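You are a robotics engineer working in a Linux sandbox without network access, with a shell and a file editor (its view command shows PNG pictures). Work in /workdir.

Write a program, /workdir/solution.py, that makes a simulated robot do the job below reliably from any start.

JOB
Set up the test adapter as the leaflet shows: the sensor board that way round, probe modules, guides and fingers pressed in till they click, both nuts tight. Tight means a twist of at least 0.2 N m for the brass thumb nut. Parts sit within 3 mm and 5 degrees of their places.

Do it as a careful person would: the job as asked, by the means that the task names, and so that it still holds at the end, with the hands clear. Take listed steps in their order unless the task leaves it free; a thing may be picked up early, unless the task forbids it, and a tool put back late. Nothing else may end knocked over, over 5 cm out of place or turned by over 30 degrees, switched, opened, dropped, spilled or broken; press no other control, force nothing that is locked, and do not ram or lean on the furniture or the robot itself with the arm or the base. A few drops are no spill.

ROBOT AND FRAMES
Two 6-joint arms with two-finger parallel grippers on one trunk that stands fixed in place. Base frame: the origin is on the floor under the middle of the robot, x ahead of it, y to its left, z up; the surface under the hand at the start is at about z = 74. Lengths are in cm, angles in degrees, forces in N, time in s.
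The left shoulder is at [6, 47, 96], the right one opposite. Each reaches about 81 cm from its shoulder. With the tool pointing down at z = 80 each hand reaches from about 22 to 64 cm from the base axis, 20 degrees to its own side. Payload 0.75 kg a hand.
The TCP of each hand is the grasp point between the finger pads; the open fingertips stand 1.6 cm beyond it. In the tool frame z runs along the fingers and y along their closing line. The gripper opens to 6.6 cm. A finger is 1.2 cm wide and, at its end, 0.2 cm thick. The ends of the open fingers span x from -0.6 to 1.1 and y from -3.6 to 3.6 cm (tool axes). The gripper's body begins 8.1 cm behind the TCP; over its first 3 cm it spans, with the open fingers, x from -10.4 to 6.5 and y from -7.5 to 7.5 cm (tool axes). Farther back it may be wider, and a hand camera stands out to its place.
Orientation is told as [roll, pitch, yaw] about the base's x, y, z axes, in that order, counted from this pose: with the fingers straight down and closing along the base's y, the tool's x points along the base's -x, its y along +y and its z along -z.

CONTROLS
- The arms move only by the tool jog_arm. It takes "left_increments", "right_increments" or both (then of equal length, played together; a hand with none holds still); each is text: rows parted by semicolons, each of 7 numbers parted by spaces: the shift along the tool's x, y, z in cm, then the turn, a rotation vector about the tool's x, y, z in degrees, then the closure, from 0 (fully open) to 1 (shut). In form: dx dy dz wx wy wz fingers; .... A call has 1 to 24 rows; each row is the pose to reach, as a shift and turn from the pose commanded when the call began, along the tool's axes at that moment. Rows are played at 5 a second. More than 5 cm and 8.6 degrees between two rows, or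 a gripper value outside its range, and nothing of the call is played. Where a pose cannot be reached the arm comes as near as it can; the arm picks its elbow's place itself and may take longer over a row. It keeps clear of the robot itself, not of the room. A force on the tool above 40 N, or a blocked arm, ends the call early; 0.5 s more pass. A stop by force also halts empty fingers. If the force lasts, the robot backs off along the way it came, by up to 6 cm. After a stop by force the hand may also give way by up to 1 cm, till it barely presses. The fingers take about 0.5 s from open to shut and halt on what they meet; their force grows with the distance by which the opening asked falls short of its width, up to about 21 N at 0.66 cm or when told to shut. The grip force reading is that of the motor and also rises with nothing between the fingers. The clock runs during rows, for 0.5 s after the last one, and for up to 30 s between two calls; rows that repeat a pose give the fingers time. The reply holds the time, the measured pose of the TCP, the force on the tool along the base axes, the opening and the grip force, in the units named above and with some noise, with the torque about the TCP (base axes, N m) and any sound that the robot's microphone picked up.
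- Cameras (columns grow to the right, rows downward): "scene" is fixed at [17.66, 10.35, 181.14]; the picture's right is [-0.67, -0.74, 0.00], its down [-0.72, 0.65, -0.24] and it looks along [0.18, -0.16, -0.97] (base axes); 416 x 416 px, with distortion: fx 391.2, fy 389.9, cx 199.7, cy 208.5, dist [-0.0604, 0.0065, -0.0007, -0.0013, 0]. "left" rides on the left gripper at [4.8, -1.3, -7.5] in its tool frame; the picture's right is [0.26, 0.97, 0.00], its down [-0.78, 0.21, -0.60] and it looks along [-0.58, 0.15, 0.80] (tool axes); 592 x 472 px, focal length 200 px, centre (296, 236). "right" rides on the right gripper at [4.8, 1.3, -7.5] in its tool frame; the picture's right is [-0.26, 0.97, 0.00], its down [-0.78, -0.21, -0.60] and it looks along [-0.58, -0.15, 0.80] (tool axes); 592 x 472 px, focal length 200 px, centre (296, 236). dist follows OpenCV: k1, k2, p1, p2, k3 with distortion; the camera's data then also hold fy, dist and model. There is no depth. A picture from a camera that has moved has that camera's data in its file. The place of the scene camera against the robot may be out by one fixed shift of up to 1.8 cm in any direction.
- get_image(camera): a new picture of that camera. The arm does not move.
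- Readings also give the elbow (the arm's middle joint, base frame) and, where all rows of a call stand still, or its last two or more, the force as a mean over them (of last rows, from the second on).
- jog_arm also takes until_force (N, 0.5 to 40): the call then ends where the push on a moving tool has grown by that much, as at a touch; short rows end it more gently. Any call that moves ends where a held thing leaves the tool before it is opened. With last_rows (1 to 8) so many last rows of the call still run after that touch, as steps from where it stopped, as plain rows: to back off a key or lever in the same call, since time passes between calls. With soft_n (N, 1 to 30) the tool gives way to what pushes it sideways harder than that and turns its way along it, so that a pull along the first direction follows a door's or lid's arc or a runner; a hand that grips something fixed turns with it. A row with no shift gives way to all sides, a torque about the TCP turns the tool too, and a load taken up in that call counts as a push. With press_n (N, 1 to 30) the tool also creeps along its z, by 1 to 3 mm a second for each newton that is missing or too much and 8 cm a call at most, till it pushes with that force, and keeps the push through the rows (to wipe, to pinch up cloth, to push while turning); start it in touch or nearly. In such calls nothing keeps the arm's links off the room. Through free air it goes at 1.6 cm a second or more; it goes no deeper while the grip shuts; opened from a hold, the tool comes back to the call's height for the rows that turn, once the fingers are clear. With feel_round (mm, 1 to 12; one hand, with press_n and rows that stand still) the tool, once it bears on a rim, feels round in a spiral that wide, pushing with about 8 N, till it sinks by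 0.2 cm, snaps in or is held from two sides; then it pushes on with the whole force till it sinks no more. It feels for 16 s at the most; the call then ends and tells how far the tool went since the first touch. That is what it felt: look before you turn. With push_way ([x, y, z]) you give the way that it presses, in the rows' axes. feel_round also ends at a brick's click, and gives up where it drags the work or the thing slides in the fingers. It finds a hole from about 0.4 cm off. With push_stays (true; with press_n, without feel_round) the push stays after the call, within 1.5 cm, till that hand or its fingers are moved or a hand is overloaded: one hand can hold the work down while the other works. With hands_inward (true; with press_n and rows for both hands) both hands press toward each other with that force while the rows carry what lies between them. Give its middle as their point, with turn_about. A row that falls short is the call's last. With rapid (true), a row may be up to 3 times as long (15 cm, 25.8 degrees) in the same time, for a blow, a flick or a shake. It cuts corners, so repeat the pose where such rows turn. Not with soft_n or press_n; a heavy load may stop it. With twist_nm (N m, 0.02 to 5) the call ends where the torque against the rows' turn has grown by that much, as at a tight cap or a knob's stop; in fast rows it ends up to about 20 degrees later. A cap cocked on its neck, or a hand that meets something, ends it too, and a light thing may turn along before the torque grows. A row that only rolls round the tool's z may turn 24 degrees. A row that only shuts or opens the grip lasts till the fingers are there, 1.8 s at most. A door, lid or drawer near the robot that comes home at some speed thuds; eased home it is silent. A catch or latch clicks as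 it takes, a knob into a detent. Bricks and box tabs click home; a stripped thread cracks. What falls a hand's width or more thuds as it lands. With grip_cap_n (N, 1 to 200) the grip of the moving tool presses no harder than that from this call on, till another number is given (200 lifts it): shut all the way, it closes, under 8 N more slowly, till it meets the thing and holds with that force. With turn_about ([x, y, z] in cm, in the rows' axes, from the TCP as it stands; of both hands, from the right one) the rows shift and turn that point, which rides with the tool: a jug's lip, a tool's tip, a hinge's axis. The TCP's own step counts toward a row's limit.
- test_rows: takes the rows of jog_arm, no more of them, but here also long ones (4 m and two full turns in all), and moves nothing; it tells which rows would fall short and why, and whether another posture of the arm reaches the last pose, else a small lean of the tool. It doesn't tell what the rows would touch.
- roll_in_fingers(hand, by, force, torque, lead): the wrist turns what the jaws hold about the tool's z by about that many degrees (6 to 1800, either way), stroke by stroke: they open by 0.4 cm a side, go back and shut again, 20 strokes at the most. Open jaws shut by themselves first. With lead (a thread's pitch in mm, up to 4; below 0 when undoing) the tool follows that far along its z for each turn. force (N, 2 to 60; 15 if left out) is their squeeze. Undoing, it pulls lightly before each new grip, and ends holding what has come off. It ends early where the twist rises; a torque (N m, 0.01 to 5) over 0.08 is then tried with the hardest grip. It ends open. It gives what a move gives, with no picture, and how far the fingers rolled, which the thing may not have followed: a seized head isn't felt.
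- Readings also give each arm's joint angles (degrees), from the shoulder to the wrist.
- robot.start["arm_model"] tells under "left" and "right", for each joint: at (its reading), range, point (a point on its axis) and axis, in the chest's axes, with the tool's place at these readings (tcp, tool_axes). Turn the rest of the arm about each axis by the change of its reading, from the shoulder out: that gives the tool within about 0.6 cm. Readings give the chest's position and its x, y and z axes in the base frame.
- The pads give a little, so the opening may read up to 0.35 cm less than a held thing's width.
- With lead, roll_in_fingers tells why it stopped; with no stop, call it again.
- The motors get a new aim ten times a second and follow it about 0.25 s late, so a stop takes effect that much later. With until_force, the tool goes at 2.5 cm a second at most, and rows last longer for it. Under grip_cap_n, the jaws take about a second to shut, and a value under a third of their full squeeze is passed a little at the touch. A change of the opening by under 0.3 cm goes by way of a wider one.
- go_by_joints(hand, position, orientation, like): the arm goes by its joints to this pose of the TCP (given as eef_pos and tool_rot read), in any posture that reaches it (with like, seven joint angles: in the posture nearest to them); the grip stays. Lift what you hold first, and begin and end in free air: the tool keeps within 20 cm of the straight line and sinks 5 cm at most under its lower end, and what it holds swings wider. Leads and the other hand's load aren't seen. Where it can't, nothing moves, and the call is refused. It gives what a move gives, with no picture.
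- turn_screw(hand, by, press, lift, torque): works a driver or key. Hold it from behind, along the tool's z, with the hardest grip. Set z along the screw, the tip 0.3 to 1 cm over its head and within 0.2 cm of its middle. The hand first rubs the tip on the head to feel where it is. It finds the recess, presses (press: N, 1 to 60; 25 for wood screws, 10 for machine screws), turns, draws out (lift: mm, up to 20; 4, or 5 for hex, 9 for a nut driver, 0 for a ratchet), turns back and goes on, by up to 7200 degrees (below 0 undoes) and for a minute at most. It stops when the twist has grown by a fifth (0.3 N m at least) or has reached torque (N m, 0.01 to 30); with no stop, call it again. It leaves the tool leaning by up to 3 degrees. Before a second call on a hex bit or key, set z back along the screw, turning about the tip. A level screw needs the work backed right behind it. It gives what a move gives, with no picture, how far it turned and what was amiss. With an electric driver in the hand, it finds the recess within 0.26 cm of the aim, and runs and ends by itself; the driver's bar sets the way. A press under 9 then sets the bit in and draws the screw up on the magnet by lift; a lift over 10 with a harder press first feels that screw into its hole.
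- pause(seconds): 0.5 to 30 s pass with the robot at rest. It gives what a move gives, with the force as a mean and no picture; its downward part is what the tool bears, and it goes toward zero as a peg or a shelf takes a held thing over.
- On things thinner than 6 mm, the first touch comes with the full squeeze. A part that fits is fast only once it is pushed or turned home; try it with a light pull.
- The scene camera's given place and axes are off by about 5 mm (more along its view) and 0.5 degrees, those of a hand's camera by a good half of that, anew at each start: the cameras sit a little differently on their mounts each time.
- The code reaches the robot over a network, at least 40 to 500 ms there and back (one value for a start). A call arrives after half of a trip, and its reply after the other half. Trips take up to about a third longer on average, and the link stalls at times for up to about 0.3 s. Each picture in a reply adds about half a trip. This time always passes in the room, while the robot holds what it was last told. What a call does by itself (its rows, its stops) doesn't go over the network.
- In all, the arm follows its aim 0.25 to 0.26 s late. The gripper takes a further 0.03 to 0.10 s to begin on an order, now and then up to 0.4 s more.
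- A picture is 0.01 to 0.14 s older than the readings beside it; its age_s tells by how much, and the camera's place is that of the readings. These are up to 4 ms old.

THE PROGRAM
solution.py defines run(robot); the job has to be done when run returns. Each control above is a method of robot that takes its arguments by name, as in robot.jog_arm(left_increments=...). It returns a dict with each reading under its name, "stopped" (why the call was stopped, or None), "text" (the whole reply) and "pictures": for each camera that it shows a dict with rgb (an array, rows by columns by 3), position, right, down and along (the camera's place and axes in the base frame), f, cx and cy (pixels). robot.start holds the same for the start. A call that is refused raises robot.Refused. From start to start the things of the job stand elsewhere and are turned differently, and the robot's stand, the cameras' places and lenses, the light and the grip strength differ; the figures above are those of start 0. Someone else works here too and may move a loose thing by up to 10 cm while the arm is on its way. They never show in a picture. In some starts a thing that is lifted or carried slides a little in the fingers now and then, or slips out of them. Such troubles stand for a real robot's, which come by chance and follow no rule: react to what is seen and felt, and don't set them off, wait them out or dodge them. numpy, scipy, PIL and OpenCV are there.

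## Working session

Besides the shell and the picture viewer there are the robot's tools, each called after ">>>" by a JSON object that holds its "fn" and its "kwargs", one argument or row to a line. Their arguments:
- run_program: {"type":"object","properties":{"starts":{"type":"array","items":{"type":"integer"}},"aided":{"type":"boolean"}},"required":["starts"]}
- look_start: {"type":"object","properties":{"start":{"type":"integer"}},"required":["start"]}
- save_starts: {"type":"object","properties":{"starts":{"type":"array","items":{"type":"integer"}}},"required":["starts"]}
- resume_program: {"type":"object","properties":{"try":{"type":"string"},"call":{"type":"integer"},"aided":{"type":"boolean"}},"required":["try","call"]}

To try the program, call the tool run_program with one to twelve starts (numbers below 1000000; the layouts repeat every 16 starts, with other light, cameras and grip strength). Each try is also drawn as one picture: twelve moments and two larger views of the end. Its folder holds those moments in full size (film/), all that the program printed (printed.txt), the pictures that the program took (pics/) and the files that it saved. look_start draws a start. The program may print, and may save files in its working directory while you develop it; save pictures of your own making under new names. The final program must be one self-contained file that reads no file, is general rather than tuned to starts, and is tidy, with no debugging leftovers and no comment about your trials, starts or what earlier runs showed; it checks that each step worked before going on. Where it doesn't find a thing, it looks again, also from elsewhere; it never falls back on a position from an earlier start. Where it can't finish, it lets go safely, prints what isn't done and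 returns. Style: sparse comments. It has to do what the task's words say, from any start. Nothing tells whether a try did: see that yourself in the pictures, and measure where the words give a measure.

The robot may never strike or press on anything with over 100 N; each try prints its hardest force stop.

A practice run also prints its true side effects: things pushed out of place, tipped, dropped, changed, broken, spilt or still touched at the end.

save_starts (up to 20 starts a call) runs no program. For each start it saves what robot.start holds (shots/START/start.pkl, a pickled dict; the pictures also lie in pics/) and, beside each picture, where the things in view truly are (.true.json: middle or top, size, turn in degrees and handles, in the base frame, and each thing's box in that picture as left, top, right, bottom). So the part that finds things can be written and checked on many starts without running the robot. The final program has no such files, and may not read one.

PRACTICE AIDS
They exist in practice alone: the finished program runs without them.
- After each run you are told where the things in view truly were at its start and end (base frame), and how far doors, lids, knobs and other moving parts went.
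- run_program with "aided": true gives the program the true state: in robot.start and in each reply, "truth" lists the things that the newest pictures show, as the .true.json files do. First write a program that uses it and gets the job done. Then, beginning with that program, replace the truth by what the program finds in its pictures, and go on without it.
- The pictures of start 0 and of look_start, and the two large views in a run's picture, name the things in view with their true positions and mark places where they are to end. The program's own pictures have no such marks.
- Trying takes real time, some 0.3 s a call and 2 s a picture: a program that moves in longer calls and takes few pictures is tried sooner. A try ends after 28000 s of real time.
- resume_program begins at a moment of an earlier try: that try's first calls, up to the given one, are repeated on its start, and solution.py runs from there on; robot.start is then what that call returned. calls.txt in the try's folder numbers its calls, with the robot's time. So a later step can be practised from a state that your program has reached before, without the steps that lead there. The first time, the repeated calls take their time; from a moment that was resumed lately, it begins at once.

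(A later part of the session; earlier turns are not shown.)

```bash
cd /workdir; cat src/h_job.py
```

```text
# -------------------------------------------------------------------- the job

PROBES = ((0, 0), (0, 0), (-0.12, 0), (0.12, 0), (0, 0.12), (0, -0.12), (-0.24, 0), (0.24, 0), (0, 0.24), (0, -0.24))
NUDGES = ((4, 0), (7, 0), (6, 4), (6, -4), (8, 0))
SHOVES = ((4, 0), (7, 0), (10, 0), (10, -5), (13, 0), (13, 5), (13, -4), (16, 0), (16, 7), (16, -5), (20, 0), (20, -6))
NAIL = np.array([1.0, 0.0, 1.68])
PITCH, TIGHT = 0.125, 0.26
ATTEMPTS = 9


class Job(Hands):
    """Carries out the leaflet's steps."""

    def __init__(self, robot):
        super().__init__(robot)
        self.mark = self.unheard = 0

    def clicked(self):
        """Whether the part in work has clicked and not come loose again."""
        return self.heard[self.mark:][-1:] == ['snap']

    def line_up(self, arm, view, seat):
        """The base plate's pose in this view, told by the part that has the seat's hole."""
        base = self.every(BASE)[0]
        T = self.rig.learn_base(arm, view, BASE.shape, self.in_view(base))
        T = self.rig.base() if T is None else T
        for thing in self.things:
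            thing.pose = self.rig.base() @ inv(base.pose) @ thing.pose if thing.done else thing.pose
        base.pose = self.rig.base()
        dbg('  base', between(base.pose, T))
        if seat.host:
            host = self.every(seat.host)[0]
            own = inv(base.pose) @ host.pose
            fit = refine(view, host.kind.shape, T @ own, T @ own, spread(0.1, 0.1, 0.04, 0.15, 0.15, 0.3),
                         self.in_view(host), (4, 3, 2, 2))
            dbg('  host %.2f' % fit.share, between(T @ own, fit.pose))
            T = fit.pose @ inv(own) if fit.share > 0.4 else T
        return T

    def take_aim(self, seat):
        """Measures the held part and its seat in one picture; returns the part's goal."""
        view = self.hold.arm.look()
        goal = self.line_up(self.hold.arm, view, seat) @ self.hold.goal
        self.inspect(view)
        return goal

    def offset(self, goal, point):
        return apply(self.hold.place, point) - apply(goal, point)

    def across(self, probe):
        """A level shift that is told outward from the shoulder and to the left of that."""
        out = self.hold.arm.outward(self.hold.arm.pose)
        return probe[0] * out + probe[1] * np.cross(UP, out)

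    def enter(self, seat, foot, tipped=np.eye(4)):
        """Pecks with the part's foot till it sinks into its hole; returns the goal and the sideways aim."""
        hold, arm = self.hold, self.hold.arm
        self.go(arm, hold.tool(shifted(self.rig.base() @ hold.goal @ tipped, (seat.entry + 2) * UP)))
        goal = self.take_aim(seat)
        for k, probe in enumerate(PROBES):
            aside = self.across(probe) + seat.beyond * unit(arm.pose[:3, 2] * [1, 1, 0])
            T = hold.tool(shifted(goal @ tipped, aside + seat.entry * UP))
            if strain(arm, T) > 4 + strain(arm, goal @ hold.grip.pose) or hold.turned > (8 if hold.grip.cornered else 30):
                raise Halt('the %s has turned too far in the fingers' % seat.kind.name)
            arm.slide(arm.hover(T, apply(hold.pose, foot), 0.6, 0.06) + seat.reach)
            dbg('land', probe, self.offset(goal, foot) - seat.entry * UP, arm.reply[arm.side + '_ft_force'][2], between(goal @ tipped, hold.place)[3:])
            q, on_aim = arm.q, norm((self.offset(goal, foot) - aside)[:2]) < 0.45
            for down, outward in NUDGES:
                if on_aim and self.offset(goal, foot)[2] > seat.entry - seat.depth:
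                    arm.push(q, down, outward, apply(hold.place, foot))
                    on_aim = self.offset(goal, foot)[2] < seat.entry + 0.07 + 0.03 * k
                    dbg('   push', down, outward, self.offset(goal, foot) - seat.entry * UP, arm.reply[arm.side + '_ft_force'][2])
            felt, enough = seat.entry - self.offset(goal, foot)[2], seat.depth / (1 if seat.entry > 1 else 2)
            goal = self.take_aim(seat)
            seen, lean = self.offset(goal, foot), lean_of(inv(goal @ tipped) @ hold.place)
            dbg('   seen', seen - seat.entry * UP, 'lean %.1f' % lean)
            if self.clicked() or min(felt, (seat.entry - seen[2]) / 0.7) > enough and norm(seen[:2]) < 0.45 and lean < 7:
                return goal, seen * [1, 1, 0] / 2
        raise Halt('the %s does not go into its hole' % seat.kind.name)

    def lower(self, seat, goal, aside, height):
        """Leads the held part down its studs or hole; where it catches, it is lifted a little and led down anew."""
        hold, arm = self.hold, self.hold.arm

        def above():
            return hold.place[2, 3] - goal[2, 3]

        for probe in PROBES[1:6]:
            if any(probe):
                arm.move(shifted(arm.pose, 0.7 * UP), 0.6)
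            for h in np.linspace(above(), height, int(max(above() - height, 0) / 1.6) + 2)[1:]:
                arm.move(hold.tool(shifted(goal, aside + self.across(probe) + h * UP)), 0.6)
                dbg('  lower %.2f' % h, gap(goal, hold.place), arm.reply[arm.side + '_ft_force'])
                if above() - h + 0.05 * arm.reply[arm.side + '_ft_force'][2] > 0.85:
                    break
            if above() < height + 0.7 or self.clicked():
                return
        if above() > seat.entry - 0.6 or seat.way != 'span':
            raise Halt('the %s jams' % seat.kind.name)

    def bear(self, arm, shoves, travel, keep=3.5):
        """Pushes down, and to and fro, ever harder till it clicks or the hand has sunk that far; then eases off to keep."""
        q, floor = arm.q, arm.pose[2, 3] - travel
        point = apply(arm.pose, PAD)
        for down, outward in shoves:
            if self.clicked() or arm.pose[2, 3] < floor:
                break
            arm.push(q, down, outward, point)
            dbg('   bear', down, outward, apply(arm.pose, PAD) - point, arm.reply[arm.side + '_ft_force'])
        arm.push(arm.q, keep, 0, point)

    def click(self, seat):
        """Pushes the part home; one that is down but silent is held askew, and rights itself in a loosened grip."""
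        hold, arm = self.hold, self.hold.arm
        goal, aside = self.enter(seat, -seat.kind.foot * UP)
        if seat.entry > 1.5:
            self.lower(seat, goal, aside, 0.3)
        for loosen in (False, True):
            if loosen:
                dbg('  loosen', gap(goal, hold.place))
                arm.fingers(arm.width + 0.6)
                arm.fingers(0, 4)
            self.bear(arm, SHOVES[:len(SHOVES) if loosen else -2], hold.place[2, 3] - goal[2, 3] + 0.6, seat.keep)
            if self.clicked():
                return
            if hold.place[2, 3] - goal[2, 3] > (0.3 if seat.entry < 1 else 1.0):
                raise Halt('the %s does not go home' % seat.kind.name)

    def slip_on(self, seat):
        self.lower(seat, *self.enter(seat, np.zeros(3)), seat.release)

    def span(self, seat):
        """Puts a plate on both studs: the hole near the hand first, then the far one."""
        hold, arm = self.hold, self.hold.arm
        side = 1 if apply(hold.grip.pose, PAD - (0, 0, 2))[1] > 0 else -1
        hinge = frame((0, side * STUD, 0))

        def tipped(lift, swing=0.0):
            return hinge @ frame(turn=rz(swing) @ rx(-side * lift)) @ inv(hinge)

        goal, aside = self.enter(seat, hinge[:3, 3], tipped(3))
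        bias = 0.0
        for swing in (0, 0, 0.6, -0.6, 1.2, -1.2, 1.8, -1.8):
            arm.move(hold.tool(shifted(goal @ tipped(2.5, swing - bias), aside + (seat.entry - 0.7) * UP)), 0.5)
            arm.move(hold.tool(shifted(goal @ tipped(-0.3, swing - bias), aside + (seat.entry - 0.8) * UP)), 0.5)
            bias += 0.6 * (between(goal, hold.place)[5] - swing)
            goal = self.take_aim(seat)
            dbg('level', swing, '%.2f' % bias, self.offset(goal, hinge[:3, 3]) - seat.entry * UP, self.offset(goal, -hinge[:3, 3]) - seat.entry * UP)
            if self.offset(goal, -hinge[:3, 3])[2] < seat.entry - 0.4:
                return self.lower(seat, goal, aside, seat.release)
        raise Halt('the %s does not go over the far stud' % seat.kind.name)

    def examine(self, seat):
        """Looks at a part that was let go over its seat; returns its pose in the seat's frame."""
        thing, arm = seat.thing, self.active
        if arm is None or norm(gap(arm.pose, thing.pose)[:2]) > 16:
            arm = self.vantage(thing.pose[:2, 3], 22.0)
        if arm is None:
            raise Halt('no camera gets a view of the %s' % thing.kind.name)
        view = arm.look()
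        thing.astray = True
        goal = self.line_up(arm, view, seat) @ seat.pose
        goal = min((goal @ turn for turn in thing.kind.turns), key=lambda T: norm(between(T, thing.pose)[3:]))
        tip, turn = (1.5, 0.7) if thing.kind in TOPS else (3.0, 0.01 if thing.kind.round else 3.0)
        top = min(seat.entry + 0.3, gap(goal, thing.pose)[2] + (2.5 if thing.kind in TOPS else 0.9))
        tries = [(goal, 0.2)] + [(shifted(goal, h * UP), 0.35) for h in np.arange(0.5, top, 0.7)]
        if seat.entry < 1:
            tries += [(goal @ frame((0, 0, -0.2), rot(lean)) @ frame(0.7 * UP), 0.2)
                      for lean in ((11, 0, 0), (-11, 0, 0), (22, 0, 0), (-22, 0, 0), (0, 12, 0), (0, -12, 0))]
        fits = [locate(view, thing.kind.shape, T, spread(0.1, 0.1, up, tip, tip, turn), self.placed()) for T, up in tries]
        fit = max(fits, key=lambda f: min(1.0, f.count / 8) * f.share + 0.07 * (f is fits[0])
                  + 0.2 * colour_match(view, thing, f.pose))
        dbg('examine', ['%.2f' % f.share for f in fits], '%d' % fit.count, 'tint %.2f' % colour_match(view, thing, fit.pose), between(goal, fit.pose), self.heard[self.mark:], snap('examine', view, [(thing.kind.shape, fit.pose)]))
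        if fit.share + 0.4 * min(colour_match(view, thing, fit.pose), 0.5) < 0.52:
            seat.filled = False
            raise Halt('the %s is not on its seat' % thing.kind.name)
        thing.pose, thing.astray = fit.pose, False
        return inv(goal) @ fit.pose

    def press(self, seat, spot):
        """Presses on a spot of a part with the shut fingers."""
        thing = seat.thing
        room, point, options = Room(self.placed(thing)), apply(thing.pose, spot), []
        for arm in self.arms:
            for heading in range(-180, 180, 15):
                for tilt in range(15, 48, 4):
                    R = leaning(heading, tilt)
                    T = frame(point - R @ NAIL, R)
                    options.append((max(strain(arm, T), strain(arm, shifted(T, 2 * UP))) + (tilt / 35) ** 4
                                    + (arm is not self.active), arm, T))
        options = sorted(options, key=lambda option: option[0])[:40]
        cost, arm, T = min(((cost + tightness(*np.subtract(room.clearance(arm.side, shifted(T, -0.4 * UP), 0.0), 0.15)), arm, T)
                            for cost, arm, T in options), key=lambda option: option[0])
        dbg('press', arm.side, '%.2f' % cost, '%.0f %.0f' % (yaw_of(T @ frame(turn=DOWN)), 180 - lean_of(T)))
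        if cost == np.inf:
            raise Halt('no finger gets to the %s' % thing.kind.name)
        self.widen(arm, 0.0)
        self.go(arm, shifted(T, 2.2 * UP))
        self.examine(seat)
        T = shifted(T, apply(thing.pose, spot) - point)
        if norm(apply(thing.pose, spot) - point) < 0.6:
            arm.slide(arm.hover(T, NAIL, 0.7, 0.12) + 0.1)
            dbg('  touch', gap(T, arm.pose), arm.reply[arm.side + '_ft_force'])
            self.bear(arm, SHOVES if seat.host is BAR else SHOVES[:3], 1.6)
        arm.move(shifted(arm.pose, 2 * UP - 1.5 * arm.pose[:3, 2]), 1.0)
        self.widen(arm, 3.0)

    def finish(self, seat):
        """Checks a part that was let go, and presses it down where it has not clicked or hangs on a stud."""
        kind = seat.kind
        top = np.array([0.65 * kind.round * (seat.way != 'click'), 0, skin(kind.shape)[:, 2].max()])
        spots = [np.array([0, y, TOPS[kind]]) for y in (-7.7, 7.7)] if seat.way == 'span' else [top]
        for attempt in range(4):
            off = self.examine(seat)
            if kind is NUT:
                return self.tighten(seat)
            high = max(spots, key=lambda spot: apply(off, spot)[2])
            level = apply(off, high)[2] - high[2] < 0.25 and lean_of(off) < 4.5 + 3 * (kind not in TOPS)
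            if self.clicked() if seat.way == 'click' else level and norm(off[:2, 3]) < 0.5:
                return
            if attempt == 3 or norm(off[:2, 3]) > 0.5 or seat.way == 'click' and not (seat.host and lean_of(off) < 12):
                break
            seat.filled = False
            self.press(seat, high)
            seat.filled = True
        seat.filled = False
        raise Halt('the %s does not sit right' % kind.name)

    def wrench(self, nut, low):
        """The arm and grip that turn a nut best, and the headings from and to which they can."""
        room = Room(self.placed(nut))
        for limit, least in ((1.0, 45), (3.5, 20)):
            options = []
            for arm in self.arms:
                ahead = np.degrees(np.arctan2(*arm.outward(frame(low))[1::-1]))
                for grip in NUT.rests[0].grips[:7]:
                    good = [h for h in ahead + np.arange(-55, 56, 5)
                            if all(strain(arm, frame(low + up * UP, rz(h)) @ grip.pose) < limit for up in (-0.2, 1.2))
                            and min(room.clearance(arm.side, frame(low, rz(h)) @ grip.pose, 3.6)) > 0.2]
                    if good and least <= round(np.ptp(good)) < 5 * len(good):
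                        options.append((np.ptp(good) - 2.5 * grip.tilt, arm, grip, good[-1], good[0]))
            if options:
                return max(options, key=lambda option: option[0])[1:]
        raise Halt('no hand can turn the nut')

    def tighten(self, seat):
        """Turns the nut down stroke by stroke, till the wrist has felt it tight on the bar in two of them."""
        nut, low = seat.thing, apply(self.rig.base(), seat.pose[:3, 3])
        arm, grip, first, last = self.wrench(nut, low)
        place, heights, twists = nut.pose[:3, 3].copy(), [], []
        dbg('tighten', arm.side, grip.tilt, first, last)

        def tool(heading, up=0.0):
            return frame(place + up * UP, rz(heading)) @ grip.pose

        def arc(start, end, sink):
            path = [arm.q]
            for heading in np.linspace(start, end, int(abs(end - start) / 7.2) + 2)[1:]:
                path.append(arm.joints(tool(heading, -sink), path[-1]))
            return path[1:]

        self.widen(arm, 3.7)
        self.go(arm, tool(first, 2.5))
        for stroke in range(int(4500 / (first - last))):
            stalled = len(heights) > 6 and heights[-6] - place[2] < 0.08
            near = place[2] - low[2] < (0.5 if stalled else 0.27)
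            if stroke % 3 == 0 or near:
                view = arm.look()
                low = apply(self.line_up(arm, view, seat), seat.pose[:3, 3])
                fit = locate(view, NUT.shape, frame(np.r_[low[:2], place[2]]), spread(0.06, 0.06, 0.15, 0.7, 0.7, 0.01))
                if fit.share > 0.45 and abs(fit.pose[2, 3] - place[2]) < 0.3:
                    place, nut.pose = np.r_[(low[:2] + fit.pose[:2, 3]) / 2, max(fit.pose[2, 3], low[2])], fit.pose
                dbg('stroke', stroke, 'h %.2f %.2f share %.2f' % (place[2] - low[2], fit.pose[2, 3] - low[2], fit.share), stroke % 9 or snap('nut', view, [(NUT.shape, fit.pose)]))
            if stroke == 0:
                arm.slide(arm.hover(tool(first), PAD, 1.5, 0.15))
            heights.append(place[2])
            if len(heights) > 15 and heights[-15] - place[2] < 0.05:
                break
            steps, hard = np.linspace(first, last, int((first - last) / 14) + 2 if near else 2), 0
            for start, end in zip(steps, steps[1:]):
                arm.follow(arc(start, end, 0.12), 0.0 if start == first else None)
                twists.append(arm.reply[arm.side + '_moment'] @ arm.pose[:3, 2] / arm.pose[2, 2])
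                hard += near and twists[-1] - min(np.median(twists), 0) > TIGHT
                dbg(near and say('    tw %.2f %d' % (twists[-1], hard), arm.width, arm.reply[arm.side + '_ft_force']))
                if hard > 1:
                    break
            seat.strokes.append(hard)
            if sum(seat.strokes[-3:]) > 2:
                arm.follow([arm.q], 3.7)
                return arm.move(shifted(arm.pose, 2 * UP - 2 * arm.pose[:3, 2]), 1.5)
            place[2] -= PITCH * (first - last) / 360 * (not near)
            arm.follow(arc(end, first, 0.0), 3.7)
        raise Halt('the nut does not get tight')

    def fetch(self, seat):
        """Picks the seat's part up, by way of the table where it needs another hand or grip."""
        if seat.thing is None:
            spare = [thing for thing in self.every(seat.kind) if not thing.done]
            seat.thing = max(spare, key=lambda thing: thing.pose[1, 3] * np.sign(seat.pose[1, 3] + 0.1))
        thing = seat.thing
        for _ in range(6):
            if self.hold is None:
                for lost in (thing.holder, thing):
                    if lost and lost.astray:
                        self.find(lost)
                home = self.rig.base() @ seat.pose
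                fitted = norm(gap(home, thing.pose)[:2]) < 1
                self.pick(self.plan(thing, seat), max(3.5, thing.kind.foot * bool(thing.holder) + 1.6,
                                                      fitted * (seat.entry + 1.5 + gap(thing.pose, home)[2])))
            if self.hold.rest is None:
                return
            if self.hold.goal is None:
                self.set_aside()
            else:
                self.put_down()
        raise Halt('the %s cannot be brought to its seat' % thing.kind.name)

    def settle(self, seat):
        """Notes that a part is in its place."""
        seat.thing.done = True
        if seat.kind is not NUT:
            seat.thing.pose = min((self.rig.base() @ seat.pose @ turn for turn in seat.kind.turns),
                                  key=lambda T: norm(between(T, seat.thing.pose)[3:]))

    def install(self, seat):
        for attempt in range(ATTEMPTS):
            dbg('=====', seat.kind.name, seat.pose[:3, 3], 'attempt', attempt, 'call', self.robot.n)
            try:
                if attempt:
                    self.recover()
                    if self.hold and self.hold.rest is None and self.hold.tries > (not seat.kind.rests[0].steady):
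                        self.set_aside()
                if not seat.filled:
                    self.fetch(seat)
                    self.mark, self.hold.tries = len(self.heard), self.hold.tries + 1
                    getattr(self, seat.way)(seat)
                    seat.filled = True
                    self.let_go(self.hold.place)
                self.finish(seat)
                return self.settle(seat)
            except (Halt, self.robot.Refused, np.linalg.LinAlgError) as why:
                print('%s: %s' % (seat.kind.name, why))
                dbg('HALT', why)
        raise Halt('the %s could not be fitted' % seat.kind.name)

    def secure(self, seats):
        """Presses the guides home again if fewer clicks hold than should; a guide that has come out is fitted anew."""
        fast = [seat for seat in seats if seat.way == 'click' and seat.thing and seat.thing.done]

        def lacking():
            return len(fast) - self.heard.count('snap') + self.heard.count('pop') - self.unheard

        for seat in 2 * [seat for seat in reversed(fast) if seat.kind is GUIDE and not self.every(BAR)[0].done]:
            if lacking() > 0:
                dbg('===== secure guide', seat.pose[:3, 3], 'attempt 0 call', self.robot.n)
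                try:
                    self.mark = len(self.heard)
                    self.press(seat, skin(GUIDE.shape)[:, 2].max() * UP)
                    self.settle(seat)
                except (Halt, self.robot.Refused) as why:
                    print(why)
                    dbg('HALT', why)
                    self.recover()
                if not seat.filled:
                    seat.thing.done = False
                    self.install(seat)
        self.unheard += lacking()

    def withdraw(self):
        """Puts down what is held and takes the hands away."""
        for action in (self.recover, lambda: self.hold and self.set_aside(),
                       lambda: self.active and self.go(self.active, sided(self.active.side, ASIDE))):
            try:
                action()
            except (Halt, self.robot.Refused) as why:
                print(why)


def run(robot):
    job, seats = Job(robot), sum(leaflet_steps(), [])
    try:
        job.survey()
        for seat in seats:
            job.install(seat)
            job.secure(seats)
    except Exception as why:
        print('Stopped: %s. Not done: %s.' % (why, ', '.join(
            seat.kind.name for seat in seats if not (seat.thing and seat.thing.done))))
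    job.withdraw()
```

```bash
cd /workdir; cat src/c_arm.py; cat harness.py; cat ed.py; cat dev.py; cat t49.py
```

```text
# ------------------------------------------------------------------ the hand

OPEN = 6.6
TIP = np.array([0.25, 0.0, 1.68])
BLADE = np.array([(-0.23, 0.05, 1.7), (0.75, 0.05, 1.7), (-0.23, 0.25, 1.7), (0.75, 0.25, 1.7), (2.15, 0.45, -4.0),
                  (2.15, 2.67, -4.0), (-2.65, 0.7, -5.1), (-2.4, 0.75, -5.7), (-2.0, 2.7, -5.5)])
KNUCKLE = np.array([(x, d, z) for x, z in ((2.15, -4.0), (2.5, -4.7), (2.58, -5.4), (2.3, -5.8), (0, -5.9))
                    for d in (0.55, 2.75)])
SLIDE = np.array([(x, d, z) for x in (-1.9, 1.95) for d in (0.78, 2.75) for z in (-5.8, -7.4)])


def on_finger(points, width, sign):
    return (np.asarray(points, float) + [0, width / 2, 0]) * [1, sign, 1]


def finger_edges(width):
    shape = Shape()
    for sign in (-1, 1):
        shape.line(*on_finger([(0.71, 0.57, 1.72), (1.48, 1.97, -1.78)], width, sign))
        shape.line(*on_finger([(-0.23, 0.09, 1.72), (-2.41, 0.68, -4.28)], width, sign))
        shape.line(*on_finger([(0.71, 0.05, 1.72), (-0.23, 0.05, 1.72)], width, sign), 2.0)
    return shape


class Halt(Exception):
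    """A step did not work out."""


# ------------------------------------------------------------------- the arm

STIFFNESS = np.radians([77.0, 260.0, 220.0, 48.0, 80.0, 12.0])
LIMITS = np.array([[-170, 170], [-100, 68.8], [22, 160], [-168, 168], [-100, 121], [-168, 168]])


def pose_read(reply, side):
    turn = Rotation.from_euler('xyz', reply[side + '_tool_rot'], degrees=True).as_matrix()
    return frame(reply[side + '_eef_pos'], turn @ DOWN)


def gap(A, B):
    """Shift and turn from A to B along the base's axes."""
    return np.r_[B[:3, 3] - A[:3, 3], unrot(B[:3, :3] @ A[:3, :3].T)]


class Arm:
    """One arm. Poses are true ones: the readings with the joints' offsets added.

    Friction leaves each joint a dead band round its aim; lean tells at which end of it the joint rests.
    """

    def __init__(self, robot, side, heard):
        self.robot, self.side, self.heard = robot, side, heard
        self.nominal = inv(pose_read(robot.start, side)) @ View(robot.start['pictures'][side]).pose
        self.errors = np.zeros(12)
        self.take(robot.start)
        self.aim, self.lean, self.lost = self.q.copy(), np.zeros(6), True
        self.trim, self.closure, self.slope = np.zeros((2, 6)), 0.0, UP

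    def take(self, reply):
        self.fuse(np.delete(reply[self.side + '_joint angles'], 2).astype(float), pose_read(reply, self.side))
        self.width = float(reply[self.side + '_width'])
        self.heard += re.findall('snap|pop', str(reply.get('heard')))
        self.reply = reply

    def fuse(self, q, T):
        weight = 1 / np.r_[[0.015] * 3, [0.05] * 3]
        A = np.vstack([jacobian(self.side, q) * weight[:, None], np.eye(6) / 0.08])
        self.q = q + np.linalg.lstsq(A, np.r_[gap(forward(self.side, q), T) * weight, np.zeros(6)], rcond=None)[0]

    @property
    def pose(self):
        return forward(self.side, self.q + self.errors[:6])

    def camera(self, errors=None):
        errors = self.errors if errors is None else errors
        return forward(self.side, self.q + errors[:6]) @ nudge(self.nominal, errors[6:])

    def joints(self, T, near=None):
        return joints_for(self.side, T, None if near is None else near + self.errors[:6]) - self.errors[:6]

    def view_of(self, picture):
        view = View(picture)
        self.fuse(self.q, view.pose @ inv(self.nominal))
        view.pose = nudge(self.nominal, self.errors[6:])
        mask = np.zeros_like(view.free)
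        for part in (BLADE, KNUCKLE, SLIDE):
            for sign in (-1, 1):
                outline = np.clip(view.project(on_finger(part, self.width, sign)), -5000, 5000)
                cv2.fillConvexPoly(mask, cv2.convexHull(np.rint(outline).astype(np.int32)), 1)
        view.free[cv2.dilate(mask, np.ones((7, 7), np.uint8)) > 0] = 0
        view.pose = self.camera()
        return view

    def look(self):
        return self.view_of(self.robot.get_image(camera=self.side)['pictures'][self.side])

    def band(self, q):
        """Middle and half width of each joint's dead band, which follow the arm's weight."""
        J = jacobian(self.side, q)
        elbow = 30.6 * np.sin(np.radians(q[1] + 11.2))
        wrist = norm(wrist_of(self.side, forward(self.side, q))[:2])
        sag = 0.12 + 0.02 * elbow + 0.0112 * wrist + 0.25 * max(-J[2, 4], 0)
        middle = np.array([0, -sag, -0.42, 1.1 * J[2, 3], 0.4 * J[2, 4], 0])
        return middle, np.array([0.13, 0.1 + 0.68 * sag, 0.4, 0.15, 0.19, 0.14])

    def send(self, aims, closures=None, **options):
        start = forward(self.side, self.aim)
        closures = [self.closure] * len(aims) if closures is None else closures
        rows = ';'.join(' '.join('%.4f' % v for v in np.r_[between(start, forward(self.side, q)), c])
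                        for q, c in zip(aims, closures))
        reply = self.robot.jog_arm(**{self.side + '_increments': rows}, **options)
        self.aim, self.closure = np.array(aims[-1]), closures[-1]
        self.take(reply)
        if reply['stopped'] or 'out of reach' in reply['text']:
            self.aim, self.lean, self.lost = self.q + self.band(self.q)[0], np.zeros(6), True
            return False
        return True

    def play(self, aims, **options):
        """Sends the aims in as many rows and calls as the limits ask for."""
        rows, last = [], self.aim
        for q in aims:
            step = gap(forward(self.side, last), forward(self.side, q))
            n = int(max(norm(step[:3]) / 4.5, norm(step[3:]) / 7.8, np.abs(q - last).max() / 12)) + 1
            rows += [last + (q - last) * k / n for k in range(1, n + 1)]
            last = q
        rows += 3 * [last] * bool(last[2] < 36)  # a nearly straight arm takes longer to settle
        calls = -(-len(rows) // 24)
        return all(self.send(part, **options) for part in np.array_split(np.array(rows), calls))

    def regain(self):
        """Makes the commanded pose known again; the hand must be in free air."""
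        aim = self.q + self.band(self.q)[0]
        aim[2] = max(aim[2], LIMITS[2, 0] + 4)
        T = forward(self.side, aim)
        turn = Rotation.from_matrix(T[:3, :3] @ DOWN).as_euler('xyz', degrees=True)
        try:
            self.take(self.robot.go_by_joints(hand=self.side, position=T[:3, 3].tolist(), orientation=turn.tolist(),
                                              like=np.insert(aim, 2, 0).tolist()))
        except self.robot.Refused:
            return
        self.aim, self.lean, self.lost = aim, np.zeros(6), False

    def offset(self, q, lean):
        """How far the aim must lie from q for the joints to come to rest there from that side."""
        middle, half = self.band(q)
        return middle + 0.95 * half * lean + (self.trim[0] * (1 - lean) + self.trim[1] * (1 + lean)) / 2

    def follow(self, path, width=None):
        """Moves along joint angles, taking up each joint's dead band."""
        if self.lost:
            self.regain()
        aims, last, path = [], self.q, np.array(path)
        if width is not None:
            self.closure, aims = float(np.clip(1 - width / OPEN, 0, 1)), [self.aim] * 2
        for k, q in enumerate(path):
            ahead = path[min(k + 1, len(path) - 1):] - last
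            first = ahead[(np.abs(ahead) > 0.06).argmax(0), np.arange(6)]
            lean = np.where(np.abs(first) > 0.06, np.sign(first), self.lean)
            if k == 0 and (lean != self.lean)[:3].any():
                aims.append(last + 0.9 * self.offset(last, lean) + 0.1 * self.offset(last, self.lean))
            aims.append(q + self.offset(q, lean))
            self.lean, last = lean, q
        if not self.play(aims):
            raise Halt('the %s arm was stopped on its way' % self.side)

    def outward(self, T):
        return unit(np.r_[T[:2, 3] - sided(self.side, frame(SHOULDER))[:2, 3], 0])

    def slope_at(self, T):
        """A way up from T, per cm of height, along which the elbow keeps turning to one side."""
        out, q = self.outward(T), self.joints(T, self.q)
        up, near = ((self.joints(shifted(T, 0.3 * way), q) - q)[2] / 0.3 for way in (UP, -out))
        lean = max(0.0, 0.055 + (up + 0.2) / max(near, 0.5))
        if lean > 0.22 or q[2] < 33:
            lean = np.clip(-0.055 + (up - 0.2) / max(near, 0.5), -0.22, 0)
        return UP + lean * out

    def rise(self, T, height):
        """Goes to a place over T from which every joint comes down to it from one definite side."""
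        low = self.joints(T, self.q)
        step = self.joints(shifted(T, height * self.slope), low) - low
        goal = low + np.where(np.abs(step) < 0.3, np.where(step < -0.15, -0.3, 0.3), step)
        self.follow([self.q + (goal - self.q) * t for t in (0.35, 0.7, 0.9, 1.0)])

    def land(self, T):
        """Comes down the slope to T in free air; what each joint then lacks teaches the trim."""
        height, start = max(self.pose[2, 3] - T[2, 3], 0.1), self.q
        heights = np.linspace(height, 0, int(height / 0.25) + 2)
        line = np.array([self.joints(shifted(T, h * self.slope), start) for h in heights])
        aside = np.clip((heights / height - 0.4) / 0.6, 0, 1)[:, None] * (start - line[0])
        self.follow(np.clip(line + aside, np.minimum(start, line[-1]), np.maximum(start, line[-1]))[1:])
        for j in np.flatnonzero(np.abs(line[-1] - start) > 0.12):
            side = int(self.lean[j] > 0)
            self.trim[side, j] = np.clip(self.trim[side, j] + 0.4 * np.clip(line[-1, j] - self.q[j], -0.35, 0.35), -0.6, 0.6)

    def hover(self, T, point, height, tolerance):
        """Lands over T, anew till that point of the tool lies on the slope down to it; returns how high it then is."""
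        self.slope = self.slope_at(shifted(T, (height / 2 + 0.5) * UP))
        for k in range(4):
            self.rise(shifted(T, height * self.slope), 1.6)
            self.land(shifted(T, height * self.slope))
            off = apply(self.pose, point) - apply(T, point)
            dbg('   hover', off - off[2] * self.slope * [1, 1, 0], 'slant %.2f' % (self.slope @ self.outward(T)), self.reply[self.side + '_ft_force'][2])
            if norm(off - off[2] * self.slope) < tolerance + 0.02 * k:
                break
        return off[2]

    def slide(self, depth):
        """Goes on down the slope after a landing, with the joints' friction as it is."""
        step = self.joints(shifted(self.pose, -depth * self.slope), self.q) - self.q
        self.ramp(self.aim + step, int(abs(depth) / 0.25) + 1)

    def line_to(self, T, start=None, pace=2.5):
        """Joint angles along a straight line, easing in and out."""
        q = self.q if start is None else start
        A = forward(self.side, q + self.errors[:6])
        goal, step = self.joints(T, q), gap(A, T)
        return self.course(q, goal, [A[:3, 3], T[:3, 3]], pace) if norm(step[3:]) > 12 else self.straight(q, A, step, pace)

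    def straight(self, q, A, step, pace):
        n, path = int(max(norm(step[:3]) / pace, norm(step[3:]) / 4) * 1.4) + 2, []
        for t in np.sin(np.arange(1, n + 1) / n * np.pi / 2):
            q = self.joints(frame(A[:3, 3] + t * step[:3], rot(t * step[3:]) @ A[:3, :3]), q)
            q[2] = max(q[2], LIMITS[2, 0] - 2)
            path.append(q)
        return path

    def course(self, q0, q1, places, pace=3.5, turning=(0.0, 1.0)):
        """Joint angles that lead the TCP through the places while the wrist's joints turn evenly."""
        places = np.array(places)
        lengths = np.r_[0, np.cumsum(np.linalg.norm(np.diff(places, axis=0), axis=1) + 1e-6)]
        turn = np.abs(q1 - q0).max() / (turning[1] - turning[0])
        n = int(max(lengths[-1] / pace, turn / 7) * 1.25) + 3
        offsets, path, q = self.errors[:6], [], q0 + self.errors[:6]
        for s in np.arange(1, n) / n:
            t = s - 0.1 * np.sin(2 * np.pi * s)
            place = np.array([np.interp(t * lengths[-1], lengths, places[:, i]) for i in range(3)])
            q = np.r_[q[:3], (q0 + offsets + np.interp(t, turning, (0, 1)) * (q1 - q0))[3:]]
            for _ in range(12):
                wrist = wrist_of(self.side, frame(place, forward(self.side, q)[:3, :3]))
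                wrist[:2] *= min(1.0, np.sqrt(max(60.15 ** 2 - wrist[2] ** 2, 1)) / norm(wrist[:2]))
                q[:3] += 0.7 * (arm_joints(wrist) - q[:3])
            path.append(q - offsets)
        return path + [q1]

    def move(self, T, pace=2.5):
        self.follow(self.line_to(T, pace=pace))

    def way(self, T, height):
        """Joint angles that lead up to that height, across and down to T."""
        here, there = self.pose[:3, 3], T[:3, 3]
        top = [np.r_[p[:2], max(height, p[2])] for p in (here, there)]
        lengths = np.array([top[0][2] - here[2], norm(top[1] - top[0]), top[1][2] - there[2]]) + 0.5
        turning = np.cumsum(lengths)[:2] / lengths.sum() + np.array([-0.3, 0.3]) * lengths[[0, 2]] / lengths.sum()
        return self.course(self.q, self.joints(T), [here, *top, there], turning=turning)

    def fingers(self, width, rows=3):
        closure = float(np.clip(1 - width / OPEN, 0, 1))
        self.send([self.aim] * rows, [closure] * rows)

    def ramp(self, aim, rows=3):
        if not self.play([self.aim + (aim - self.aim) * k / rows for k in range(1, rows + 1)]):
            raise Halt('the %s arm was stopped while it pushed' % self.side)

    def push(self, q, down, outward, at):
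        """Aims beyond the joint angles q so that the hand, held there, bears on a point with that force.

        Only the shoulder gives; friction keeps the other joints from wandering.
        """
        J, force = jacobian(self.side, q + self.errors[:6]), outward * self.outward(self.pose) - down * UP
        moment = np.cross(at - self.pose[:3, 3], force)
        load = (np.degrees(J[:3].T @ force) + J[3:].T @ moment) / 100 / STIFFNESS
        self.lean = np.eye(6)[1]
        self.ramp(q + self.offset(q, self.lean) + load, 2)


class Rig:
    """Learns the joints' offsets, the cameras' mounts and the base plate's place from pictures of the plate."""

    def __init__(self, arms, base):
        self.arms = arms
        own = np.r_[0.5, 0.5, 0.5, 3.5, 3.5, 3.5, 0.3, 0.3, 0.35, 0.25, 0.25, 0.25]
        self.state = np.r_[np.zeros(24), base[:3, 3], yaw_of(base)]
        self.cov = np.diag(np.r_[own, own, 1.2, 1.2, 0.03, 2.5] ** 2)

    def base(self, state=None):
        state = self.state if state is None else state
        return frame(state[24:27], rz(state[27]))

    def own(self, arm, state):
        k = 12 * self.arms.index(arm)
        return state[k:k + 12]

    def linear(self, seen):
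        now = seen(self.state)
        return now, np.array([between(now, seen(self.state + 0.01 * e)) for e in np.eye(28)]).T / 0.01

    def update(self, seen, measured, noise):
        start = self.state
        for _ in range(2):
            now, H = self.linear(seen)
            gain = self.cov @ H.T @ np.linalg.inv(H @ self.cov @ H.T + noise)
            self.state = start + gain @ (between(now, measured) + H @ (self.state - start))
        self.cov = self.cov - gain @ H @ self.cov
        for arm in self.arms:
            arm.errors = self.own(arm, self.state).copy()

    def doubt(self, arm, T):
        """Covariance of a thing's pose as this arm's camera would tell it."""
        H = self.linear(lambda state: inv(arm.camera(self.own(arm, state))) @ T)[1]
        return H @ self.cov @ H.T

    def learn_mount(self, arm, picture):
        view = View(picture)
        view.pose, T = np.eye(4), inv(arm.nominal)
        weak = carried(spread([0.4] * 3, [0.3] * 3), T)
        fit = locate(view, finger_edges(arm.width), T, weak)
        if fit.share > 0.75:
            self.update(lambda state: inv(nudge(arm.nominal, self.own(arm, state)[6:])), fit.pose,
                        np.linalg.inv(fit.info) + np.diag(np.square([0.02, 0.02, 0.02, 0.1, 0.1, 0.1])))
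        return fit.share > 0.75

    def learn_base(self, arm, view, shape, others=()):
        """Fits the base plate in this view; returns its pose there, or None."""
        def seen(state):
            return inv(arm.camera(self.own(arm, state))) @ self.base(state)

        flex = carried(spread([0.07] * 3, [0.12] * 3), inv(arm.pose) @ self.base())
        H = self.linear(seen)[1]
        cov = H @ self.cov @ H.T + np.linalg.inv(flex)
        search = locate if np.sqrt(np.diag(cov)[:3].max()) > 0.2 else lambda *a: refine(*a[:3], *a[2:], (4, 3, 2, 2))
        fit = search(view, shape, self.base(), np.linalg.inv(2 * cov), others)
        if fit.share < 0.45 or fit.count < 25:
            return None
        measured = inv(view.pose) @ fit.pose
        self.update(seen, measured, 2 * np.linalg.inv(fit.info) + np.linalg.inv(flex))
        view.pose = arm.camera()
        return view.pose @ measured
import glob,pickle,time,builtins,sys,traceback,os
for _f in sorted(glob.glob('/workdir/src/*.py')): exec(compile(open(_f).read(),_f,'exec'))
np.set_printoptions(precision=2,suppress=True,linewidth=190)
class Spy:
    def __init__(s,robot):
        s.robot=robot; s.truth=None; s.start=robot.start; s.Refused=robot.Refused; s.n=0; s.f=open('log.pkl','wb'); s.t=robot.start.get('t',0)
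        pickle.dump(('start',{},dict(robot.start)),s.f)
    def __getattr__(s,name):
        fn=getattr(s.robot,name)
        def call(**kw):
            try: r=fn(**kw)
            except s.Refused as e:
                pickle.dump((name,kw,{'refused':str(e)}),s.f); say('REFUSED',name,str(e)[:200]); raise
            s.n+=1; s.t=r.get('t',s.t); s.truth=r.get('truth') or s.truth; pickle.dump((name,kw,dict(r)),s.f); s.f.flush()
            extra=[l for l in r['text'].split('\n') if l and 'joints allow' not in l and 'stops so far' not in l and not l.startswith(('t:','left_','right_','chest','truth','{')) and name!='get_image']
            if extra or r['stopped']: say('   <<',s.n,name,r['stopped'],' | '.join(extra)[:260])
            return r
        return call
_out=None
def say(*a):
    global _out
    if _out is None: _out=open('out.txt','w')
    print(*a,file=_out); _out.flush()
_k=[0]
def snap(tag,view,items=(),others=()):
    loc=sys._getframe(1).f_locals
    if tag in('sight','held','examine','nut'):
        th=loc['hold'].thing if tag=='held' else loc.get('main') or loc.get('thing') or loc['nut']
        with open('obs.log','ab') as f: pickle.dump((loc['self'].robot.n,tag,th.kind.name,view.pose.copy(),items[0][1].copy(),np.packbits(view.free),loc['self'].active.pose),f)
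    im=cv2.resize(view.rgb[:,:,::-1],None,fx=2,fy=2,interpolation=cv2.INTER_CUBIC)
    for k,(shape,T) in enumerate(items):
        if not (shape.lines or shape.rings): continue
        p,t,w=visible_edges(view,shape,T,others,pitch=4)
        for u in (view.project(apply(T,p))+0.5)*2-0.5:
            cv2.circle(im,(int(round(u[0]*16)),int(round(u[1]*16))),12,[(255,0,255),(0,255,255),(0,0,255),(255,255,0)][k%4],-1,cv2.LINE_AA,4)
    os.makedirs('s',exist_ok=True); cv2.imwrite('s/%03d_%s.jpg'%(_k[0],tag),im); _k[0]+=1
    return '#%d'%(_k[0]-1)
def grasp(tip,heading,tilt,spin=0):
    R=leaning(heading,tilt,spin); return frame(np.array(tip,float)-R@TIP,R)
class _P(pickle.Pickler):
    def persistent_id(s,o): return 'robot' if isinstance(o,Spy) else None
class _U(pickle.Unpickler):
    def persistent_load(s,p): return s.robot
    def find_class(s,m,n): return globals()[n] if n in globals() and isinstance(globals()[n],type) and not m.startswith('numpy') else super().find_class(m,n)
import types
_mod=types.ModuleType('devsol'); sys.modules['devsol']=_mod
def save(robot,tag,state):
    for k,v in list(globals().items()):
        if isinstance(v,type) and v.__module__ in ('builtins',globals().get('__name__'),'devsol') and k==v.__name__ and k not in dir(builtins): v.__module__='devsol'; setattr(_mod,k,v)
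    with open('ck_%s.pkl'%tag,'wb') as f: _P(f).dump(state)
    say('CHECKPOINT',tag,'call',robot.n,'t',robot.t)
def load(robot,run,tag):
    u=_U(open('/workdir/runs/%s/ck_%s.pkl'%(run,tag),'rb')); u.robot=robot; return u.load()
def dbg(*a):
    a=[x for x in a if x is not None and x is not False]
    if a: say(*a)
def drive(robot,upto=99,resume=None,skip=(),go_on=False):
    """dev run: survey + seats, with a checkpoint after each"""
    robot=Spy(robot); t0=time.time()
    try:
        if resume:
            job,seats=load(robot,*resume); fresh=sum(leaflet_steps(),[])
            for s,f in zip(seats,fresh): s.__dict__.update({k:v for k,v in f.__dict__.items() if k not in('thing','filled')})
            job.__dict__.setdefault('misses',[]); job.__dict__.setdefault('unheard',0)
            for a in job.arms: a.take(robot.start if 'left_width' in robot.start else robot.pause(seconds=.5))
        else:
            job,seats=Job(robot),sum(leaflet_steps(),[]); job.survey(); save(robot,'survey',(job,seats))
        for k,seat in enumerate(seats[:upto]):
            if k in skip or seat.thing and seat.thing.done: continue
            try: job.install(seat)
            except Halt as e:
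                if not (go_on and seat.way=='click' and seat.kind is not GUIDE): raise
                say('STOPPED',e); job.withdraw()
            job.secure(seats); save(robot,'s%d'%k,(job,seats)); say('cpu %.0f wall %.0f'%(time.process_time(),time.time()-t0))
    except Halt as e: say('STOPPED',e); print('STOPPED',e)
    job.withdraw(); say('END calls',robot.n)
def _pid(s,o):
    if isinstance(o,Spy): return 'robot'
    if isinstance(o,Kind): return 'K'+o.name
    if isinstance(o,Rest):
        for k in _kinds().values():
            if o in k.rests: return 'R%d%s'%(k.rests.index(o),k.name)
def _kinds(): return {k.name:k for k in globals().values() if isinstance(k,Kind)}
_P.persistent_id=_pid
_U.persistent_load=lambda s,p: s.robot if p=='robot' else _kinds()[p[1:]] if p[0]=='K' else _kinds()[p[2:]].rests[int(p[1])]
View.__getstate__=lambda s:{k:v for k,v in s.__dict__.items() if k not in('field','tones','shades','light')}
_NAMES={'guide':'board guide','short sleeve':'short black','tall sleeve':'tall silver','nut':'thumb nut','white finger':'white pressure','orange finger':'orange pressure','carrier':'board carrier','bar':'bridge bar'}
def truth(robot,kind):
    T=[t for t in getattr(robot,'truth',None) or [] if _NAMES.get(kind.name,kind.name) in t['name']]
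    return 'TRUE '+' '.join('%s y%.0f t%s'%(t['centre'],t.get('yaw',0),t.get('tilt')) for t in T) if T else None
def dropping(p,seed,kinds=None):
    """dev: lets parts fall out of the fingers somewhere on their first carry"""
    rng=np.random.default_rng(seed); go=Bench.go; seen=set()
    def patched(self,arm,T):
        h=self.hold
        if h and h.arm is arm and id(h.thing) not in seen:
            seen.add(id(h.thing))
            if rng.random()<p and (kinds is None or h.thing.kind in kinds):
                def follow(path,width=None):
                    del arm.follow
                    k=int(rng.random()*len(path)); arm.follow(path[:k+1]); say('DROP',h.thing.kind.name,'at',h.place[:3,3])
                    arm.fingers(arm.width+.8,4); arm.fingers(0,4); raise Halt('dropped on purpose')
                arm.follow=follow
        return go(self,arm,T)
    Bench.go=patched
def sub(f,a,b):
    f='/workdir/src/'+[x for x in __import__('os').listdir('/workdir/src') if x.startswith(f)][0]
    s=open(f).read(); assert s.count(a)==1,(f,s.count(a),a); open(f,'w').write(s.replace(a,b))
def cut(f,a,b,new=''):
    f='/workdir/src/'+[x for x in __import__('os').listdir('/workdir/src') if x.startswith(f)][0]
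    s=open(f).read(); assert s.count(a)==1,(f,s.count(a),a); i=s.index(a); j=s.index(b,i+1) if b else len(s); open(f,'w').write(s[:i]+new+s[j:])
exec(open('/workdir/harness.py').read())
import replay
say=print
def snap(*a,**k): pass
def draw(view,items,s=2,box=None,gam=1,others=()):
    im=view.rgb[:,:,::-1]
    if gam!=1: im=(255*(im/255.)**gam).astype(np.uint8)
    x0,y0,w,h=box or (0,0,im.shape[1],im.shape[0])
    im=cv2.resize(im[y0:y0+h,x0:x0+w],None,fx=s,fy=s,interpolation=cv2.INTER_CUBIC)
    for k,(shape,T) in enumerate(items):
        p,t,w=visible_edges(view,shape,T,others,pitch=3)
        for u in (view.project(apply(T,p))+0.5-[x0,y0])*s-0.5:
            cv2.circle(im,(int(round(u[0]*16)),int(round(u[1]*16))),10,[(0,0,255),(255,0,255),(0,255,255),(255,255,0)][k%4],-1,cv2.LINE_AA,4)
    return im
exec(open('dev.py').read())
import time
L=replay.readlog('043_start20'); job,seats=load(None,'043_start20','s0'); arm=job.arms[1]; job.every(BLUE)[0].astray=True
for n,(name,kw,r) in enumerate(L[:90]):
    if 'right_width' in r: arm.take(r)
    if name=='get_image' and kw['camera']=='right' and 68<n<80:
        v=arm.view_of(r['pictures']['right']); area=((50.2,-14.3),(14,14)); t0=time.time()
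        job.spot(arm,v,BLUE,area,BLUE.rests,job.supports(BLUE,area)); print(time.time()-t0)
```

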